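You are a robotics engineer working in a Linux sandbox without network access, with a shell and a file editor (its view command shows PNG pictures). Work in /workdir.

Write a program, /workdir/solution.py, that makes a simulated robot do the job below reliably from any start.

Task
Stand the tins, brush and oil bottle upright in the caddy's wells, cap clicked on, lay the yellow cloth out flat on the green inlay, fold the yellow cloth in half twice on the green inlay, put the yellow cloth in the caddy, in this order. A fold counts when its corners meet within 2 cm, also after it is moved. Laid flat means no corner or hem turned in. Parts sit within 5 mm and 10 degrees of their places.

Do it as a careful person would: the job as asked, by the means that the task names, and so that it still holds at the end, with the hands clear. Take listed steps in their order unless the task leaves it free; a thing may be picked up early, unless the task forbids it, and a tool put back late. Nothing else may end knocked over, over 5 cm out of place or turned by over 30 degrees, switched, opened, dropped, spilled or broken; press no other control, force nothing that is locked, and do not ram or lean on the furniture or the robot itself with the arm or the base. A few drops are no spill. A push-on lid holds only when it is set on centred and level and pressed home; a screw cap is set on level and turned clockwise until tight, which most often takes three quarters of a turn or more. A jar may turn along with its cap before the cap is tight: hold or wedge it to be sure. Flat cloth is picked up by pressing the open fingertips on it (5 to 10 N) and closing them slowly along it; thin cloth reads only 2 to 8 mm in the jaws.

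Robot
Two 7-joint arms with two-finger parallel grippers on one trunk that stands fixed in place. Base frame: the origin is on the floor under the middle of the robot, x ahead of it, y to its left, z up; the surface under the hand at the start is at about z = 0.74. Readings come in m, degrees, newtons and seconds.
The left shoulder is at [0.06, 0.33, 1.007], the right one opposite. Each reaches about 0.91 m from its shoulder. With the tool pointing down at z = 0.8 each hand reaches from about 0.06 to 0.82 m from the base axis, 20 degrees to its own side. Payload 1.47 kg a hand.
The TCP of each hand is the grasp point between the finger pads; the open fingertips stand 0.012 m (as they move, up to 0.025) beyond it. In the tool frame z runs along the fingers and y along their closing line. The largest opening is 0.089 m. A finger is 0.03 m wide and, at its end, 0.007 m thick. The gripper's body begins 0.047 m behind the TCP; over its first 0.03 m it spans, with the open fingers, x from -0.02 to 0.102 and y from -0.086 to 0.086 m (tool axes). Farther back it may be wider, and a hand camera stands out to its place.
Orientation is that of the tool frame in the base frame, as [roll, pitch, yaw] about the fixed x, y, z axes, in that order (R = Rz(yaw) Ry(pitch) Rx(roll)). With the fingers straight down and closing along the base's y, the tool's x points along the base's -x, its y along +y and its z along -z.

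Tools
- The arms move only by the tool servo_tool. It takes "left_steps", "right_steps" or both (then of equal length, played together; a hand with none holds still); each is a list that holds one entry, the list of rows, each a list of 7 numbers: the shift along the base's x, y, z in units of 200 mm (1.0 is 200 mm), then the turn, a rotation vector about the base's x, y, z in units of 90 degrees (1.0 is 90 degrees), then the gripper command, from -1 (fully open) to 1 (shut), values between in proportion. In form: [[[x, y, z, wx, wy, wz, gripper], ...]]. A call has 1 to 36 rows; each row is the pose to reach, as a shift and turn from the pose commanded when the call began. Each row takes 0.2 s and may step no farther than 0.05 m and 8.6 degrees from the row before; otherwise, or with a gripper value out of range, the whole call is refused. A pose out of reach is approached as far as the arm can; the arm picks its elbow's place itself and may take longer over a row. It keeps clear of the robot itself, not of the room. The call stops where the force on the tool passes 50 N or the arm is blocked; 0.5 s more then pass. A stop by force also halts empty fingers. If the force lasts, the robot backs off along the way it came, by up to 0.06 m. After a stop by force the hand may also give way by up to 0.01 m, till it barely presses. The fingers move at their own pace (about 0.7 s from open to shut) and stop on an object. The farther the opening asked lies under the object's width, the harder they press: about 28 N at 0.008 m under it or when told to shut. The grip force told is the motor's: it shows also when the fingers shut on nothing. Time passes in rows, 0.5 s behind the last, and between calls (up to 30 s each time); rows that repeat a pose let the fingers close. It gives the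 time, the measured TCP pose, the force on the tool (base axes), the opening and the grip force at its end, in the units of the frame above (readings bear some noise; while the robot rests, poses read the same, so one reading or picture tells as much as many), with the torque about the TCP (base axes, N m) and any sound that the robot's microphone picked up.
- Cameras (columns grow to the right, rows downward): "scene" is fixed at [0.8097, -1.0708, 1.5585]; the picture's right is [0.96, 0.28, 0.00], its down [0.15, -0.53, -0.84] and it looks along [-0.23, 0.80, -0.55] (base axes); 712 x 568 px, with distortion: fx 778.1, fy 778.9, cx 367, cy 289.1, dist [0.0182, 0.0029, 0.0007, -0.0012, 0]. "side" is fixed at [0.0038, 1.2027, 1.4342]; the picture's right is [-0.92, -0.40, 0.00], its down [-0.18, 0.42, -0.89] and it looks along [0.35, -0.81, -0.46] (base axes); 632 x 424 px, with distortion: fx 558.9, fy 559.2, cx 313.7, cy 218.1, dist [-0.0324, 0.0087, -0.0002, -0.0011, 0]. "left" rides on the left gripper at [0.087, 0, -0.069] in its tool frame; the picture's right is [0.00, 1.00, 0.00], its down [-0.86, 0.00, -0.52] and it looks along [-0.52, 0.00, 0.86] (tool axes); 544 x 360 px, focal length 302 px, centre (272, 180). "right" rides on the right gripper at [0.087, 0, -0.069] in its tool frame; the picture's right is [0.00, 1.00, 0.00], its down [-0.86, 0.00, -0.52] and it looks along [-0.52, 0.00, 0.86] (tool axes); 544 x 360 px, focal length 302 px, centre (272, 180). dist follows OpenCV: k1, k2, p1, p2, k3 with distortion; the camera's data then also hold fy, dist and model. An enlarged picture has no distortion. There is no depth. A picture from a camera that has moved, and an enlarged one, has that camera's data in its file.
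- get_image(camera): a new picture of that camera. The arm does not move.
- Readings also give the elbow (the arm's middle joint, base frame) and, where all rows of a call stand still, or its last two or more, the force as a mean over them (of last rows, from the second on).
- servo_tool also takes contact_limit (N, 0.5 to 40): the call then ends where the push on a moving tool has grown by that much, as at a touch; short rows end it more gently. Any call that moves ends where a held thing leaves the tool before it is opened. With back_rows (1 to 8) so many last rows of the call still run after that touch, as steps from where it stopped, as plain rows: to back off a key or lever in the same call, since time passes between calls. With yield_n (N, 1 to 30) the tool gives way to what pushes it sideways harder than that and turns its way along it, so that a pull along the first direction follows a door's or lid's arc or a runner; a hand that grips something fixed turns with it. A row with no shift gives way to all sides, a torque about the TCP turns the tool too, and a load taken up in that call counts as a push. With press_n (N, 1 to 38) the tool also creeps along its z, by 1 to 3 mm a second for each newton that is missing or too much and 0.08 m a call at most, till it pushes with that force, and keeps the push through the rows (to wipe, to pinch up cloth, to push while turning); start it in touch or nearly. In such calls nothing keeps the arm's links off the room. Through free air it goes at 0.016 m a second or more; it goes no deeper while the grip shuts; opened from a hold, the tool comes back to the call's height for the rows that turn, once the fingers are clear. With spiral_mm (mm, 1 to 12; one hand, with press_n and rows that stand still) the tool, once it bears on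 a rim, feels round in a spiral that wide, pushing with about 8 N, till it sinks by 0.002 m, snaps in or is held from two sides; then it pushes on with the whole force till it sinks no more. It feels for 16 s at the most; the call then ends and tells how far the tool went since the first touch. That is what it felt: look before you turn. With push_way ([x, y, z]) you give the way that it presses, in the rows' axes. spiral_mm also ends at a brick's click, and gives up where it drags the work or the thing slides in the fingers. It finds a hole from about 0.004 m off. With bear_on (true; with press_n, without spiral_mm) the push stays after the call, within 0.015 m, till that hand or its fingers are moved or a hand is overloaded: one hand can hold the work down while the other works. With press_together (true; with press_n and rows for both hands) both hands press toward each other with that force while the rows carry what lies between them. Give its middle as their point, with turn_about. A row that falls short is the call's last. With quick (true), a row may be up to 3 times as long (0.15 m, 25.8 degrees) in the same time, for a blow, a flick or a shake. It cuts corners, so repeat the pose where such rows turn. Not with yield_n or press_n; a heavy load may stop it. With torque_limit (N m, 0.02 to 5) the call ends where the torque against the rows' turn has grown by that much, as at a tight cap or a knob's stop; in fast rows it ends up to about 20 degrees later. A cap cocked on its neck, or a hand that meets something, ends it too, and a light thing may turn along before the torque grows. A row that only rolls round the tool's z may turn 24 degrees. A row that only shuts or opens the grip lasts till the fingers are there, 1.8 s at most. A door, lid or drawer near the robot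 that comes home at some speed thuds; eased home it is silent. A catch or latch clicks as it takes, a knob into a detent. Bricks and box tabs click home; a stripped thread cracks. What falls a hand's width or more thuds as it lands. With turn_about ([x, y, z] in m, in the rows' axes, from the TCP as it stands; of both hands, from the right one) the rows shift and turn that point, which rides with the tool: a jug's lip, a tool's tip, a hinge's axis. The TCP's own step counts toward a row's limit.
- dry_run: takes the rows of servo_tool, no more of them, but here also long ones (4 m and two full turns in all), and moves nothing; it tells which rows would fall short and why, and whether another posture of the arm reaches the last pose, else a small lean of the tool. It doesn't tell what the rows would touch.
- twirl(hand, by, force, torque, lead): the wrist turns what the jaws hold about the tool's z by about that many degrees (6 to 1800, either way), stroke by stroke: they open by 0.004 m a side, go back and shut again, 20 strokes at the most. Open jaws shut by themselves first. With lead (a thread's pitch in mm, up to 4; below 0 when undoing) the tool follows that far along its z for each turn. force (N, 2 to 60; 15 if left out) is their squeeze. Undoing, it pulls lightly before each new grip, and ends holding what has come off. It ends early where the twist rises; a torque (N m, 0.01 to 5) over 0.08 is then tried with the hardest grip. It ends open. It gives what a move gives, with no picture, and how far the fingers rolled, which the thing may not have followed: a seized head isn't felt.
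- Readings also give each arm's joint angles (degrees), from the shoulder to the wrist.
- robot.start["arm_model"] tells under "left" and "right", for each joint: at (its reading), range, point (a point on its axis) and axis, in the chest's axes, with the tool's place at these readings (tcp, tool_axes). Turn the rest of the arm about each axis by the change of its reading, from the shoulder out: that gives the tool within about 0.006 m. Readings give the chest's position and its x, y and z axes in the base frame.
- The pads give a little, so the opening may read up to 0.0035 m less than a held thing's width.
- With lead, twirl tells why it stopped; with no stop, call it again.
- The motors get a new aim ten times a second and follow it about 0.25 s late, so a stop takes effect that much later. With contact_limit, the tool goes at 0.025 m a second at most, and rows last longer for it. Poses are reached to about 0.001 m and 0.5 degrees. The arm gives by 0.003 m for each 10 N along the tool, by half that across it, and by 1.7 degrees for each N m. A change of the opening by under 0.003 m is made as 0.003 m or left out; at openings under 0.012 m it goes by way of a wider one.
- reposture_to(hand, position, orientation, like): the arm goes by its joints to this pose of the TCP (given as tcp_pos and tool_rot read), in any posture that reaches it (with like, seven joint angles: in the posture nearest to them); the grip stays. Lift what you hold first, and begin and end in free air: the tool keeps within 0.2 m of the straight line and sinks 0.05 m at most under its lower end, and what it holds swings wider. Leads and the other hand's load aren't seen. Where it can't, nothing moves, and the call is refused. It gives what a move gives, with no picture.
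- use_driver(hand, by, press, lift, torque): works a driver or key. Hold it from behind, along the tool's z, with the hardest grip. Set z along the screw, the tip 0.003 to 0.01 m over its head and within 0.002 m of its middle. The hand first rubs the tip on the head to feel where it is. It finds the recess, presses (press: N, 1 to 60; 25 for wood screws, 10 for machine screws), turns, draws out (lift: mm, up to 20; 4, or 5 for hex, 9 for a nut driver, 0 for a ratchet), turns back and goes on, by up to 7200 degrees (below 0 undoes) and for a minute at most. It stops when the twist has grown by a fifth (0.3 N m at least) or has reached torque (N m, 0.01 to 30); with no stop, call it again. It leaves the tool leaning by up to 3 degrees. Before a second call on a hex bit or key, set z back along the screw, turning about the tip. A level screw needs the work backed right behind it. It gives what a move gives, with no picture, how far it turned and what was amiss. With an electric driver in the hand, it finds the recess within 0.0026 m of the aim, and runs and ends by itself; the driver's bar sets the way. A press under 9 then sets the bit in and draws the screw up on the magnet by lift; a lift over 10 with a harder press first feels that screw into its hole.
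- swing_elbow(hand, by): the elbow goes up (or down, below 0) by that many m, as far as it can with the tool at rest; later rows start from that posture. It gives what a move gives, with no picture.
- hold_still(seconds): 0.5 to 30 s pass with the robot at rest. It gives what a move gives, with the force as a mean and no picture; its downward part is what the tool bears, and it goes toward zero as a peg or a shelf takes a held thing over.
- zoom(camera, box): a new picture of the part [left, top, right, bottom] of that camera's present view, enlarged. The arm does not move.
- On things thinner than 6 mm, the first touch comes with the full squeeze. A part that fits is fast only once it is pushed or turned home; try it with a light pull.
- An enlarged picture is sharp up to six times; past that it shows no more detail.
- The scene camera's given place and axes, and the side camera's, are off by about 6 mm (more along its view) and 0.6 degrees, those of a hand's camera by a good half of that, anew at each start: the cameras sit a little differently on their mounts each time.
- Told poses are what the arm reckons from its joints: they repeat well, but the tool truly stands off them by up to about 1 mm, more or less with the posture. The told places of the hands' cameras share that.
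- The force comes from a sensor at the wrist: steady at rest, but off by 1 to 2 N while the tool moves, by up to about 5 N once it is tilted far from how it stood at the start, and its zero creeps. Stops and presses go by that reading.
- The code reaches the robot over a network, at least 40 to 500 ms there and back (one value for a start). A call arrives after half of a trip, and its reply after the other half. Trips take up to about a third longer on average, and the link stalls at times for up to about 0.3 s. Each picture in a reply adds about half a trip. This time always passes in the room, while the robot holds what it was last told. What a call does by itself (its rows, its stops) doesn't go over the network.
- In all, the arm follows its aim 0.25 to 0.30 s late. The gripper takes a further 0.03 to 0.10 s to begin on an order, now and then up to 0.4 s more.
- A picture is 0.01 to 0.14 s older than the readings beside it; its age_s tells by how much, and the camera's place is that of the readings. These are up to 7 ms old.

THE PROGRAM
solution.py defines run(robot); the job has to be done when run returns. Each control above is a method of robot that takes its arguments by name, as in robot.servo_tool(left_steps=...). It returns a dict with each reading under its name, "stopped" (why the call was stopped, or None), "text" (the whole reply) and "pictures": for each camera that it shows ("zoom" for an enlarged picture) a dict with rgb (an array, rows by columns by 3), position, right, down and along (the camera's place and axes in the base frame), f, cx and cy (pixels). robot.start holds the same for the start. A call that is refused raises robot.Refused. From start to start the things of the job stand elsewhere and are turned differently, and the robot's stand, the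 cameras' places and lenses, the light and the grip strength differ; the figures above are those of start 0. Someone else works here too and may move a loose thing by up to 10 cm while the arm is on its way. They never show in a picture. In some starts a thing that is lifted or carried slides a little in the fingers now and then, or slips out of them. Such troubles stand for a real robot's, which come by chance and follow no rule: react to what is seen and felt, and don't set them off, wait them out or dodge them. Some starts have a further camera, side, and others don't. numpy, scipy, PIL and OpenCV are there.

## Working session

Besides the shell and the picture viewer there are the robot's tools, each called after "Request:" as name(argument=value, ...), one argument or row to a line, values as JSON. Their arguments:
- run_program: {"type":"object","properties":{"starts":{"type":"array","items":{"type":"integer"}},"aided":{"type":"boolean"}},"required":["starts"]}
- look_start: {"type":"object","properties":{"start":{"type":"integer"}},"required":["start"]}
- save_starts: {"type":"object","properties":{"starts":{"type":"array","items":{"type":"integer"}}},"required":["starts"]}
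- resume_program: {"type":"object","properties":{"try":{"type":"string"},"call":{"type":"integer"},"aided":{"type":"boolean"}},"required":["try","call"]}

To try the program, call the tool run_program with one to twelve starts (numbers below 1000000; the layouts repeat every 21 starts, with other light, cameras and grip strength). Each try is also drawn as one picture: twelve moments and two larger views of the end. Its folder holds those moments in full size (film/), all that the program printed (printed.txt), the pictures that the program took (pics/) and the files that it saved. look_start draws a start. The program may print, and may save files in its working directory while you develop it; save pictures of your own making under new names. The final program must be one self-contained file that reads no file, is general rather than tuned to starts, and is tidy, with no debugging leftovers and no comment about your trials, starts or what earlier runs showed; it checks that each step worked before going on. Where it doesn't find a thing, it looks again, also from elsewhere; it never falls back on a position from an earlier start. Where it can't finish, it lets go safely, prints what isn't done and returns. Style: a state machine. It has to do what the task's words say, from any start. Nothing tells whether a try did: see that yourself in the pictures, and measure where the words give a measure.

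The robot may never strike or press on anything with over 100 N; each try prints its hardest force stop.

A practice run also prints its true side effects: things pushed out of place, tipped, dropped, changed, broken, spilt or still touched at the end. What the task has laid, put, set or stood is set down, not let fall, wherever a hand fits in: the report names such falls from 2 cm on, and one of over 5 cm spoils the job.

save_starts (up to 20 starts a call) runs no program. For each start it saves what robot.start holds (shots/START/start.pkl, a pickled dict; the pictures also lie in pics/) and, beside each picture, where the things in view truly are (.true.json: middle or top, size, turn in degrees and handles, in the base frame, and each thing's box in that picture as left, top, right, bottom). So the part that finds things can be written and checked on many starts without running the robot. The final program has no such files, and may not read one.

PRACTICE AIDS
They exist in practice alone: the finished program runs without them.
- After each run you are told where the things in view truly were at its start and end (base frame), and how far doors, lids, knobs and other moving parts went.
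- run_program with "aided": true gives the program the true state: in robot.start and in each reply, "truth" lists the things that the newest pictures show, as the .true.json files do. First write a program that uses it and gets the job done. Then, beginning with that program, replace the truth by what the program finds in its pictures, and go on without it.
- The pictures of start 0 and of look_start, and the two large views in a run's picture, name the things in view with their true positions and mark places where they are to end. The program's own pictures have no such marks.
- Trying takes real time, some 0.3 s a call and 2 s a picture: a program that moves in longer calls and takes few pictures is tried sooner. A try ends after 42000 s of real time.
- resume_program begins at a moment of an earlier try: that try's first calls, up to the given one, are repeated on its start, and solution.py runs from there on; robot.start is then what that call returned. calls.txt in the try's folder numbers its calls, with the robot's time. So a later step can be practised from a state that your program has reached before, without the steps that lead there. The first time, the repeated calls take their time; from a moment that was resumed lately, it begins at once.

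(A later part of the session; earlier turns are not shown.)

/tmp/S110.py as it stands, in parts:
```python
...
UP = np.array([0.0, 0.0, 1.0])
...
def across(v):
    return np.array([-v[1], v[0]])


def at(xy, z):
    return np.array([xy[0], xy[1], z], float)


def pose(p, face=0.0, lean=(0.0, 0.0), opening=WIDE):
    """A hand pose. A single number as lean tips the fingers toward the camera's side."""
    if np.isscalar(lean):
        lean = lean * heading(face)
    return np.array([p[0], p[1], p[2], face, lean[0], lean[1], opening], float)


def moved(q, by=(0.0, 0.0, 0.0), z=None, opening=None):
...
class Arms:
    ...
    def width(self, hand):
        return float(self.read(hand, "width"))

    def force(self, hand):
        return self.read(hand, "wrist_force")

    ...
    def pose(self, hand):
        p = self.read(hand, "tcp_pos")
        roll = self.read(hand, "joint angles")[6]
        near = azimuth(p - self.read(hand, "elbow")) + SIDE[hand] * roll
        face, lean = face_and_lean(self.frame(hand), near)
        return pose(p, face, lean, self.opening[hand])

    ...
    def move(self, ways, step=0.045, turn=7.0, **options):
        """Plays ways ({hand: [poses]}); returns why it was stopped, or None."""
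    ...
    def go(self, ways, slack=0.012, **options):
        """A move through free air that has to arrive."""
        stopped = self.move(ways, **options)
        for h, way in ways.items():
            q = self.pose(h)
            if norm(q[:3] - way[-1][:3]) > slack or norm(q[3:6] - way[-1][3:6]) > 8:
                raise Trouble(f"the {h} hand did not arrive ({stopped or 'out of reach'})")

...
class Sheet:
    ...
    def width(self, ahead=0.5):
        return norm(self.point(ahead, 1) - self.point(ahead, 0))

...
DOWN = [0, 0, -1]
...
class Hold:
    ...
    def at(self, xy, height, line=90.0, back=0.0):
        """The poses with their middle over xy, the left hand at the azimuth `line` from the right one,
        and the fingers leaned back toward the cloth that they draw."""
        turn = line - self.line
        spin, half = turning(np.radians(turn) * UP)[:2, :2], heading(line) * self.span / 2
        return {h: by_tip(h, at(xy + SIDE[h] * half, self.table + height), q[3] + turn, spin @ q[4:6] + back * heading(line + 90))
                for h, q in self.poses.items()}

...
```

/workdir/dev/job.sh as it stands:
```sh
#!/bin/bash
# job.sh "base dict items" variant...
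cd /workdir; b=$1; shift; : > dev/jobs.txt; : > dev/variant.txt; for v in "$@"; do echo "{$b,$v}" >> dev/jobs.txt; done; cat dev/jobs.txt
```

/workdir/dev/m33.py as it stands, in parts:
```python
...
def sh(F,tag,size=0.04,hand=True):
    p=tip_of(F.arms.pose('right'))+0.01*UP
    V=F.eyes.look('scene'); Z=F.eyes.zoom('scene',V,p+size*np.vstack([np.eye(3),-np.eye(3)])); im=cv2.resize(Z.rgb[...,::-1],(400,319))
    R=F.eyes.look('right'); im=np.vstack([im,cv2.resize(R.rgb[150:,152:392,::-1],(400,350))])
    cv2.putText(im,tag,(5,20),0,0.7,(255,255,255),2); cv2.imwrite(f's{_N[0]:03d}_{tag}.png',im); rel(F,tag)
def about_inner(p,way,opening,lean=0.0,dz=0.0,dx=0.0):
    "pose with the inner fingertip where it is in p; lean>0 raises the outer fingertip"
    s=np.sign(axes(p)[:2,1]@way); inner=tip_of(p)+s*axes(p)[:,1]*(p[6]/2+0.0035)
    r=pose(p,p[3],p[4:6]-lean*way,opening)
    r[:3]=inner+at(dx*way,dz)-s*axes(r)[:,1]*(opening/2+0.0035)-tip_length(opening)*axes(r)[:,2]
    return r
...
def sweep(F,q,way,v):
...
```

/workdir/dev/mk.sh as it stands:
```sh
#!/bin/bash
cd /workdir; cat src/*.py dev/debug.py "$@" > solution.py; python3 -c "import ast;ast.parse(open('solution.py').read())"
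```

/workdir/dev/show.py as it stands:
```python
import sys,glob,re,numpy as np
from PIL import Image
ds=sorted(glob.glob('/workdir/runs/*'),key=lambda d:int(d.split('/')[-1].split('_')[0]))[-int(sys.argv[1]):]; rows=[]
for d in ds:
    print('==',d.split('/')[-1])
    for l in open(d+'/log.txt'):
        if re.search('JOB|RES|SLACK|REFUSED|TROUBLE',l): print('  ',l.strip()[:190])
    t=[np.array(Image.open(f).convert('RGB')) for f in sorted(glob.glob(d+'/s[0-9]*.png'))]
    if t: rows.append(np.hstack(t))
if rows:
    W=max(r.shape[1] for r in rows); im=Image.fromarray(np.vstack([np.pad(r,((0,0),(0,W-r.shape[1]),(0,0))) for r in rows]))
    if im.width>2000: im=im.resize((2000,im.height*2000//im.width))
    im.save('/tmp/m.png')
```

```bash
cd /workdir; cat src/10_motion.py
```

```text
import collections
import contextlib
import functools
import itertools
import time

import cv2
import numpy as np
from scipy import ndimage
from scipy.spatial.transform import Rotation

# ----------------------------------------------------------------------------
# Geometry of the robot
#
# A hand pose is the vector [x, y, z, face, lean_x, lean_y, opening]: the TCP,
# the azimuth of the camera's side of the hand, the lean of the fingers from
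# straight down (degrees, toward where they point) and the jaws' opening.
# ----------------------------------------------------------------------------

HANDS = ("left", "right")
SIDE = {"left": 1, "right": -1}
SHOULDER = {h: np.array([0.06, 0.33 * SIDE[h], 1.007]) for h in HANDS}
WIDE = 0.089
PAD = 0.0147
REACH = 0.632
UP = np.array([0.0, 0.0, 1.0])
CAMERA_MOUNT = np.array([0.087, 0.0, -0.069])


class Trouble(Exception):
    """A step did not work out; the state machine decides what comes next."""


def norm(v):
    return float(np.linalg.norm(v))


def unit(v):
    v = np.asarray(v, float)
    return v / (np.linalg.norm(v) + 1e-12)


def heading(degrees):
    return np.array([np.cos(np.radians(degrees)), np.sin(np.radians(degrees))])


def azimuth(v):
    return float(np.degrees(np.arctan2(v[1], v[0])))


def wrap(degrees, period=360.0):
    return (degrees + period / 2) % period - period / 2


def across(v):
    return np.array([-v[1], v[0]])


def at(xy, z):
    return np.array([xy[0], xy[1], z], float)


def pose(p, face=0.0, lean=(0.0, 0.0), opening=WIDE):
    """A hand pose. A single number as lean tips the fingers toward the camera's side."""
    if np.isscalar(lean):
        lean = lean * heading(face)
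    return np.array([p[0], p[1], p[2], face, lean[0], lean[1], opening], float)


def moved(q, by=(0.0, 0.0, 0.0), z=None, opening=None):
    q = np.array(q, float)
    q[:3] += by
    if z is not None:
        q[2] = z
    if opening is not None:
        q[6] = opening
    return q


def lean_matrix(lean):
    return Rotation.from_rotvec([lean[1], -lean[0], 0.0], degrees=True).as_matrix()


def axes(q):
    """The tool's axes (columns) in the base frame."""
    c, s = heading(q[3])
    return lean_matrix(q[4:6]) @ np.array([[c, s, 0.0], [s, -c, 0.0], [0.0, 0.0, -1.0]])


def face_and_lean(frame, near):
    z = frame[:, 2]
    lean = unit(z[:2]) * np.degrees(np.arccos(np.clip(-z[2], -1, 1)))
    face = azimuth(lean_matrix(lean).T @ frame[:, 0])
    return near + wrap(face - near), lean


def outward(hand, p):
    return azimuth(np.asarray(p)[:2] - SHOULDER[hand][:2])


def wrist(hand, q):
    z = axes(q)[:, 2]
    flange = q[:3] - 0.247 * z
    d = at(heading(outward(hand, flange)), -0.15)
    return flange - 0.076 * unit(d - (d @ z) * z)


def in_reach(hand, q):
    return (norm(wrist(hand, q) - SHOULDER[hand]) < REACH
            and abs(q[3] - outward(hand, q)) < 160)


def drawn_in(hand, q):
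    """The pose, brought toward the shoulder as far as is needed to reach it."""
    excess = norm(wrist(hand, q) - SHOULDER[hand]) - REACH + 0.01
    return moved(q, at(-max(excess, 0) * heading(outward(hand, q)), 0))


def tip_length(opening):
    """How far the fingertips stand beyond the TCP."""
    return 0.025 - 0.0131 * ((opening - 0.017) / 0.072) ** 2


def tip_of(q):
    return q[:3] + tip_length(q[6]) * axes(q)[:, 2]


def by_tip(hand, tip, face, lean=(0.0, 0.0)):
    """The pose that has the shut fingertips at a point, leaned on away from the shoulder until it is in reach."""
    q = pose(tip, face, lean, 0.0)
    while True:
        q[:3] = tip - tip_length(0.0) * axes(q)[:, 2]
        if norm(wrist(hand, q) - SHOULDER[hand]) < REACH - 0.004 or norm(q[4:6]) > 80:
            return q
        q[4:6] += heading(outward(hand, tip))


@functools.lru_cache(maxsize=256)
def hand_model(opening):
    """Spheres (x, y, z, radius in the tool's axes) that trace the fingers and cover the rest of the hand."""
    half, tip = opening / 2, tip_length(opening)
    parts = []
    for s in (-1, 1):
        for back, thick in ((0, 0.007), (0.011, 0.01), (0.023, 0.013), (0.036, 0.016)):
            parts += [(x, s * (half + y), tip - back, 0) for x in (-PAD, -PAD / 2, 0, PAD / 2, PAD) for y in (0, thick)]
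        parts += [(0, s * (half + 0.016), tip - 0.05, 0.016), (0, s * (half + 0.026), -0.062, 0.019),
                  (0, s * 0.022, -0.077, 0.03), (0, s * 0.015, -0.115, 0.04)]
    parts += [(0, 0, -z, 0.048) for z in (0.16, 0.2, 0.24, 0.28)]
    parts += [(*CAMERA_MOUNT, 0.02), (0.06, 0, -0.1, 0.014), (-0.053, 0, -0.112, 0.03)]
    return np.array(parts)


def hand_spheres(q):
    model = hand_model(round(q[6], 3))
    return q[:3] + model[:, :3] @ axes(q).T, model[:, 3]


def lowest(q):
    centres, radii = hand_spheres(q)
    return (centres[:, 2] - radii).min()


def strain(hand, q):
    """How awkward a pose is for the arm; infinite if it is out of reach."""
    if not in_reach(hand, q):
        return np.inf
    span = norm(wrist(hand, q) - SHOULDER[hand])
    back = -q[4:6] @ heading(outward(hand, q))
    return (max(0, span - 0.57) * 15 + max(0, 0.33 - span) * 15 + max(0, back) / 25
            + max(0, abs(q[3] - outward(hand, q)) - 120) / 40)


def pose_of(hand, p, frame, opening):
    face, lean = face_and_lean(frame, outward(hand, p))
    return pose(p, face, lean, opening)


def wrist_spheres(hand, q):
    """The wrist, with the motor that stands out to one side of it or the other."""
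    w = wrist(hand, q)
    side = unit(np.cross(axes(q)[:, 2], at(heading(outward(hand, w)), -0.15)))
    return w + np.outer((-0.11, 0.0, 0.11), side), np.array([0.045, 0.055, 0.045])


def arm_spheres(hand, q):
    """The hand and the forearm, with the elbow taken to be up."""
    centres, radii = hand_spheres(q)
    w = wrist(hand, q)
    span = min(norm(w - SHOULDER[hand]), 0.645)
    along = unit(w - SHOULDER[hand])
    a = (span ** 2 + 0.298 ** 2 - 0.351 ** 2) / (2 * span)
    elbow = SHOULDER[hand] + a * along + np.sqrt(max(0.298 ** 2 - a ** 2, 0)) * unit(UP - along[2] * along)
    forearm = np.linspace(w, elbow, 8)
    return np.vstack([centres, forearm]), np.concatenate([radii, np.full(8, 0.055)])


def gap_between(a, b):
    distance = np.linalg.norm(a[0][:, None] - b[0][None], axis=2)
    return float((distance - a[1][:, None] - b[1][None]).min())


def arms_gap(left, right):
    return gap_between(arm_spheres("left", left), arm_spheres("right", right))


def by_hand(stations):
    """A list of {hand: pose} as {hand: [poses]}."""
    return {h: [poses[h] for poses in stations] for h in stations[0]}


class Arms:
    """Moves the hands along straight pieces between poses and keeps the last readings."""

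    def __init__(self, robot):
        self.robot = robot
        self.readings = robot.start
        self.snaps = 0
        self.opening = {h: 0.0 if robot.start[h + "_finger_force"] > 4 else robot.start[h + "_width"]
                        for h in HANDS}

    def call(self, name, **arguments):
        try:
            reply = getattr(self.robot, name)(**arguments)
        except self.robot.Refused as refusal:
            raise Trouble(f"{name} was refused: {refusal}") from None
        if "left_tcp_pos" in reply:
            self.readings = reply
            self.snaps += any("heard" in line and "snap" in line for line in reply["text"].splitlines())
        return reply

    def read(self, hand, name):
        return np.array(self.readings[f"{hand}_{name}"], float)

    def width(self, hand):
        return float(self.read(hand, "width"))

    def force(self, hand):
        return self.read(hand, "wrist_force")

    def frame(self, hand):
        return Rotation.from_euler("xyz", self.read(hand, "tool_rot"), degrees=True).as_matrix()

    def pose(self, hand):
        p = self.read(hand, "tcp_pos")
        roll = self.read(hand, "joint angles")[6]
        near = azimuth(p - self.read(hand, "elbow")) + SIDE[hand] * roll
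        face, lean = face_and_lean(self.frame(hand), near)
        return pose(p, face, lean, self.opening[hand])

    def rows(self, ways, step, turn):
        """Cuts the ways of one or both hands into rows that they play together. Arms near each other
        take short rows, as the robot checks each against where the other one was."""
        last = {h: self.pose(h) for h in ways}
        rows = {h: [] for h in ways}
        for goals in zip(*ways.values()):
            count, stride = 1, step
            if len(ways) == 2:
                passed = {h: np.linspace(last[h], q, 3) for h, q in zip(ways, goals)}
                stride = min(step, max(0.028, min(map(arms_gap, passed["left"], passed["right"]))))
            for h, q in zip(ways, goals):
                d = q - last[h]
                count = max(count, int(np.ceil(norm(d[:3]) / stride)),
                            int(np.ceil((abs(d[3]) + norm(d[4:6])) / turn)))
            for h, q in zip(ways, goals):
                rows[h] += [last[h] + (q - last[h]) * k / count for k in range(1, count + 1)]
                last[h] = q
        return rows

    def steps(self, hand, rows):
        """The rows in the servo's units; each turn is told the way round that follows on from the last."""
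        p, frame = self.read(hand, "tcp_pos"), self.frame(hand)
        steps, last = [], np.zeros(3)
        for q in rows:
            turn = Rotation.from_matrix(axes(q) @ frame.T).as_rotvec(degrees=True)
            last = min(turn, turn - 360 * unit(turn), key=lambda t: norm(t - last))
            steps.append([float(v) for v in (*(q[:3] - p) / 0.2, *last / 90, np.clip(1 - 2 * q[6] / WIDE, -1, 1))])
        return [steps]

    def move(self, ways, step=0.045, turn=7.0, **options):
        """Plays ways ({hand: [poses]}); returns why it was stopped, or None."""
        rows = self.rows(ways, step, turn)
        total, done = len(next(iter(rows.values()))), 0
        while done < total:
            count = min(36, total - done)
            for h in rows:
                start = self.pose(h)
                swing = [abs(q[3] - start[3]) + norm(q[4:6] - start[4:6]) for q in rows[h][done:done + count]]
                count = min([count] + [max(k, 1) for k, s in enumerate(swing) if s > 125])
            part = {h: rows[h][done:done + count] for h in rows}
            reply = self.call("servo_tool", **{h + "_steps": self.steps(h, part[h]) for h in part}, **options)
            for h in part:
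                self.opening[h] = part[h][-1][6]
            done += count
            if reply["stopped"]:
                return reply["stopped"]
            if done < total and any(norm(self.read(h, "tcp_pos") - part[h][-1][:3]) > 0.004 for h in part):
                if any(norm(self.read(h, "tcp_pos") - part[h][-1][:3]) > 0.03 for h in part):
                    return "fell short"
                rows, done = self.rows({h: rows[h][done:] for h in rows}, step * 1.02, turn * 1.02), 0
                total = len(next(iter(rows.values())))
        return None

    def go(self, ways, slack=0.012, **options):
        """A move through free air that has to arrive."""
        stopped = self.move(ways, **options)
        for h, way in ways.items():
            q = self.pose(h)
            if norm(q[:3] - way[-1][:3]) > slack or norm(q[3:6] - way[-1][3:6]) > 8:
                raise Trouble(f"the {h} hand did not arrive ({stopped or 'out of reach'})")

    def can_follow(self, ways):
        """Whether the robot's own check finds all of the ways in reach."""
        for coarse in (1, 1.5, 2, 3):
            rows = self.rows(ways, 0.1 * coarse, 25 * coarse)
            if all(len(part) <= 36 for part in rows.values()):
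                break
        steps = {h + "_steps": self.steps(h, part[:36]) for h, part in rows.items()}
        return "every row is in reach" in self.call("dry_run", **steps)["text"]

    def shift(self, hand, by=(0.0, 0.0, 0.0), opening=None, **options):
        return self.move({hand: [moved(self.pose(hand), by, opening=opening)]}, **options)

    def reposture(self, hand, by=(0.0, 0.0, 0.0)):
        """Goes to a plain posture with the elbow up and the wrist the right way round, and shifts the hand on the way."""
        joints = self.read(hand, "joint angles")
        bend, roll = (-joints[5], wrap(joints[6] + 180)) if abs(joints[4]) > 100 and joints[5] < 0 else joints[5:]
        log('   UNWIND', hand, joints)  #DBG
        with contextlib.suppress(Trouble):
            self.call("reposture_to", hand=hand, position=(self.read(hand, "tcp_pos") + by).tolist(),
                      orientation=self.read(hand, "tool_rot").tolist(), like=[0.0, -15.0, 0.0, 115.0, 0.0, float(bend), float(roll)])
        log('   UNWOUND', hand, self.read(hand, "joint angles"))  #DBG

    def is_wound_up(self, hand):
        """Whether the shoulder is twisted, the wrist is the wrong way round or the elbow has swung toward the other arm."""
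        joints = self.read(hand, "joint angles")
        inward = SIDE[hand] * (arm_spheres(hand, self.pose(hand))[0][-1] - self.read(hand, "elbow"))[1]
        log('   posture', hand, joints, self.read(hand, "elbow"), round(inward, 3))  #DBG
        return np.abs(joints[[0, 2]]).max() > 115 or (abs(joints[4]) > 100 and joints[5] < 0) or inward > 0.05

    def part(self):
        """Takes the hands apart where they stand in each other's way."""
        if arms_gap(*map(self.pose, HANDS)) < 0.07:
            for hand in (*HANDS, *HANDS):
                self.shift(hand, (0, 0.035 * SIDE[hand], 0.005), step=0.02, contact_limit=10)

    def unlock(self, hand):
        """Bends an elbow that has been stretched past straight, which no straight move can do."""
        if self.read(hand, "joint angles")[3] < 25:
            self.shift(hand, 0.06 * UP, step=0.01)
            self.reposture(hand, at(-0.07 * heading(outward(hand, self.pose(hand))), 0.05))
```

```bash
cd /workdir; cat >> dev/m33.py <<'E'
def retry(F,q,way,v):
    A=F.arms; h='right'; q0=q
    for k,(dd,along) in enumerate(v['tries']):
        q=about_inner(q0,way,q0[6]+dd,0,0,dd); q=moved(q,at(along*across(way),0))
        if k: A.go({h:[moved(q,0.02*UP)]})
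        sweep(F,q,way,v)
        if 0.0038<A.width(h)<0.007 or k==len(v['tries'])-1: return
        p=moved(A.pose(h),-0.006*UP); A.move({h:[moved(p,opening=0.014)]})
        p=A.pose(h); reading=float(np.clip(4+A.force(h)[2],2,30))
        A.move({h:[p]*3+[about_inner(p,way,o) for o in (0.02,0.027,0.034,q[6],q[6])]},press_n=reading,push_way=DOWN)
        A.move({h:[moved(A.pose(h),0.02*UP)]}); sh(F,'undone')
E
dev/job.sh "'run':'108_start56','call':456" "'depth':0.028,'how':'retry','tries':[(0,0),(-0.006,0)],'free':1" "'depth':0.017,'free':1" "'depth':0.022,'along':0.03,'free':1" ; dev/mk.sh dev/lab2.py dev/m33.py
```

```text
{'run':'108_start56','call':456,'depth':0.028,'how':'retry','tries':[(0,0),(-0.006,0)],'free':1}
{'run':'108_start56','call':456,'depth':0.017,'free':1}
{'run':'108_start56','call':456,'depth':0.022,'along':0.03,'free':1}
```

Request:
resume_program(
  try="108_start56",
  call=456,
  aided=true,
)

```text
start 56: the program ran to its end; ended at 788 s after 16 calls; force stops 0; side effects: none; picture: runs/117_start56/film.png
truly, at the start (base frame, m): polish tin middle [0.397, -0.172, 0.762], turned -141.0 degrees; wax tin middle [0.399, -0.354, 0.762], turned -179.0 degrees; oil bottle middle [0.41, -0.414, 0.782], turned -35.0 degrees; dusting brush middle [0.403, 0.003, 0.748], turned -14.0 degrees; black bottle cap middle [0.346, -0.107, 0.749], turned -164.0 degrees; yellow cloth middle [0.527, 0.049, 0.76], its own corners [[0.459, 0.07, 0.741], [0.447, -0.049, 0.748], [0.57, -0.025, 0.741], [0.535, 0.196, 0.751]], 22% lying open; green inlay top [0.638, 0.227, 0.74], turned -90.0 degrees; caddy top [0.598, -0.238, 0.745], turned -90.0 degrees; caddy middle [0.598, -0.27, 0.753], turned -90.0 degrees; blue t-shirt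 middle [0.545, 0.382, 0.762], its own corners (two of the hem, then the upper outer ends) [[0.494, 0.359, 0.743], [0.549, 0.388, 0.742], [0.577, 0.32, 0.741], [0.501, 0.497, 0.741]], the middle of its top edge [0.59, 0.417, 0.742], 22% lying open
truly, at the end (base frame, m): polish tin middle [0.511, -0.371, 0.767], turned -141.0 degrees; wax tin middle [0.58, -0.371, 0.767], turned -178.0 degrees; oil bottle middle [0.642, -0.369, 0.787], turned -34.0 degrees; dusting brush middle [0.697, -0.368, 0.789], turned -74.0 degrees; black bottle cap middle [0.642, -0.369, 0.822], turned 137.0 degrees; yellow cloth middle [0.594, -0.246, 0.749], its own corners [[0.687, -0.166, 0.749], [0.683, -0.167, 0.75], [0.688, -0.176, 0.76], [0.691, -0.175, 0.749]], 26% lying open; green inlay top [0.638, 0.227, 0.74], turned -90.0 degrees; caddy top [0.597, -0.24, 0.745], turned -89.0 degrees; caddy middle [0.597, -0.272, 0.753], turned -89.0 degrees; blue t-shirt middle [0.545, 0.382, 0.762], its own corners (two of the hem, then the upper outer ends) [[0.494, 0.359, 0.743], [0.549, 0.388, 0.742], [0.577, 0.32, 0.741], [0.501, 0.497, 0.741]], the middle of its top edge [0.59, 0.417, 0.742], 22% lying open
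```

Request:
resume_program(
  try="108_start56",
  call=456,
  aided=true,
)

```text
start 56: the program ran to its end; ended at 788 s after 16 calls; force stops 0; side effects: none; picture: runs/118_start56/film.png
truly, at the start (base frame, m): polish tin middle [0.397, -0.172, 0.762], turned -141.0 degrees; wax tin middle [0.399, -0.354, 0.762], turned -179.0 degrees; oil bottle middle [0.41, -0.414, 0.782], turned -35.0 degrees; dusting brush middle [0.403, 0.003, 0.748], turned -14.0 degrees; black bottle cap middle [0.346, -0.107, 0.749], turned -164.0 degrees; yellow cloth middle [0.527, 0.049, 0.76], its own corners [[0.459, 0.07, 0.741], [0.447, -0.049, 0.748], [0.57, -0.025, 0.741], [0.535, 0.196, 0.751]], 22% lying open; green inlay top [0.638, 0.227, 0.74], turned -90.0 degrees; caddy top [0.598, -0.238, 0.745], turned -90.0 degrees; caddy middle [0.598, -0.27, 0.753], turned -90.0 degrees; blue t-shirt middle [0.545, 0.382, 0.762], its own corners (two of the hem, then the upper outer ends) [[0.494, 0.359, 0.743], [0.549, 0.388, 0.742], [0.577, 0.32, 0.741], [0.501, 0.497, 0.741]], the middle of its top edge [0.59, 0.417, 0.742], 22% lying open
truly, at the end (base frame, m): polish tin middle [0.511, -0.371, 0.767], turned -141.0 degrees; wax tin middle [0.58, -0.371, 0.767], turned -178.0 degrees; oil bottle middle [0.642, -0.369, 0.787], turned -34.0 degrees; dusting brush middle [0.697, -0.368, 0.789], turned -74.0 degrees; black bottle cap middle [0.642, -0.369, 0.822], turned 137.0 degrees; yellow cloth middle [0.595, -0.236, 0.749], its own corners [[0.689, -0.159, 0.749], [0.686, -0.159, 0.75], [0.695, -0.163, 0.756], [0.693, -0.169, 0.749]], 26% lying open; green inlay top [0.638, 0.227, 0.74], turned -90.0 degrees; caddy top [0.597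, -0.24, 0.745], turned -89.0 degrees; caddy middle [0.597, -0.272, 0.753], turned -89.0 degrees; blue t-shirt middle [0.545, 0.382, 0.762], its own corners (two of the hem, then the upper outer ends) [[0.494, 0.359, 0.743], [0.549, 0.388, 0.742], [0.577, 0.32, 0.741], [0.501, 0.497, 0.741]], the middle of its top edge [0.59, 0.417, 0.742], 22% lying open
```

Request:
resume_program(
  try="108_start56",
  call=456,
  aided=true,
)

```text
start 56: the program ran to its end; ended at 789 s after 16 calls; force stops 0; side effects: none; picture: runs/119_start56/film.png
truly, at the start (base frame, m): polish tin middle [0.397, -0.172, 0.762], turned -141.0 degrees; wax tin middle [0.399, -0.354, 0.762], turned -179.0 degrees; oil bottle middle [0.41, -0.414, 0.782], turned -35.0 degrees; dusting brush middle [0.403, 0.003, 0.748], turned -14.0 degrees; black bottle cap middle [0.346, -0.107, 0.749], turned -164.0 degrees; yellow cloth middle [0.527, 0.049, 0.76], its own corners [[0.459, 0.07, 0.741], [0.447, -0.049, 0.748], [0.57, -0.025, 0.741], [0.535, 0.196, 0.751]], 22% lying open; green inlay top [0.638, 0.227, 0.74], turned -90.0 degrees; caddy top [0.598, -0.238, 0.745], turned -90.0 degrees; caddy middle [0.598, -0.27, 0.753], turned -90.0 degrees; blue t-shirt middle [0.545, 0.382, 0.762], its own corners (two of the hem, then the upper outer ends) [[0.494, 0.359, 0.743], [0.549, 0.388, 0.742], [0.577, 0.32, 0.741], [0.501, 0.497, 0.741]], the middle of its top edge [0.59, 0.417, 0.742], 22% lying open
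truly, at the end (base frame, m): polish tin middle [0.511, -0.371, 0.767], turned -141.0 degrees; wax tin middle [0.58, -0.371, 0.767], turned -178.0 degrees; oil bottle middle [0.642, -0.369, 0.787], turned -34.0 degrees; dusting brush middle [0.697, -0.368, 0.789], turned -74.0 degrees; black bottle cap middle [0.642, -0.369, 0.822], turned 137.0 degrees; yellow cloth middle [0.614, -0.236, 0.749], its own corners [[0.697, -0.147, 0.748], [0.694, -0.148, 0.75], [0.702, -0.151, 0.756], [0.702, -0.156, 0.749]], 26% lying open; green inlay top [0.638, 0.227, 0.74], turned -90.0 degrees; caddy top [0.597, -0.24, 0.745], turned -89.0 degrees; caddy middle [0.597, -0.272, 0.753], turned -89.0 degrees; blue t-shirt middle [0.545, 0.382, 0.762], its own corners (two of the hem, then the upper outer ends) [[0.494, 0.359, 0.743], [0.549, 0.388, 0.742], [0.577, 0.32, 0.741], [0.501, 0.497, 0.741]], the middle of its top edge [0.59, 0.417, 0.742], 22% lying open
```

```bash
cd /workdir; python3 dev/show.py 3
```

```text
== 117_start56
   JOB {'run': '108_start56', 'call': 456, 'depth': 0.028, 'how': 'retry', 'tries': [(0, 0), (-0.006, 0)], 'free': 1}
   RES before [[-3, 0, 2], [-4, -6, 3], [-1, 4, 8], [7, 3, 2]] max 14 w 0.0378 g 0.0 mean [376. 188.]
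   RES press [-1.2 -0.7  5. ] 0.06 tip z -0.5
   RES shut 0.0039 22.7
   RES shut [[-4, 1, 2], [-4, -5, 3], [0, -1, 10], [6, 4, 3]] max 13 w 0.0039 g 22.7 mean [376. 186.]
   RES laid [[0, 4, 8], [-4, 4, 9], [0, -3, 19], [4, -4, 8]] max 13 w 0.0035 g 22.6 mean [ 687. -171.]
   RES free [[0, 5, 8], [-4, 4, 9], [1, -5, 19], [4, -4, 8]] max 15 w 0.0889 g 0.0 mean [ 687. -171.]
== 118_start56
   JOB {'run': '108_start56', 'call': 456, 'depth': 0.017, 'free': 1}
   RES before [[-3, 0, 2], [-4, -6, 3], [-1, 4, 8], [7, 3, 2]] max 14 w 0.0273 g 0.0 mean [376. 188.]
   RES press [-0.8 -1.1  5.6] -0.7 tip z 0.1
   RES shut 0.0039 23.4
   RES shut [[-3, -1, 2], [-4, -6, 3], [0, 3, 7], [7, 3, 2]] max 14 w 0.0039 g 23.4 mean [378. 189.]
   RES laid [[-2, 3, 8], [-4, 3, 9], [4, 0, 15], [2, -7, 8]] max 12 w 0.0039 g 23.0 mean [ 690. -162.]
   RES free [[-2, 4, 8], [-5, 4, 9], [4, 0, 15], [2, -6, 8]] max 12 w 0.0889 g 0.0 mean [ 691. -162.]
== 119_start56
   JOB {'run': '108_start56', 'call': 456, 'depth': 0.022, 'along': 0.03, 'free': 1}
   RES before [[-3, 0, 2], [-4, -6, 3], [-1, 4, 8], [7, 3, 2]] max 14 w 0.032 g 0.0 mean [376. 188.]
   RES press [ 0.6 -0.8  4.8] -1.4 tip z 0.1
   RES shut 0.0043 23.4
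   RES shut [[-3, 0, 2], [-3, -6, 3], [0, 4, 6], [7, 3, 2]] max 13 w 0.0043 g 23.4 mean [376. 188.]
   RES laid [[-2, 3, 7], [-5, 2, 9], [4, 1, 14], [3, -6, 7]] max 11 w 0.0043 g 23.0 mean [ 698. -150.]
   RES free [[-2, 4, 7], [-5, 2, 9], [3, 0, 15], [3, -6, 8]] max 11 w 0.0889 g 0.0 mean [ 699. -150.]
```

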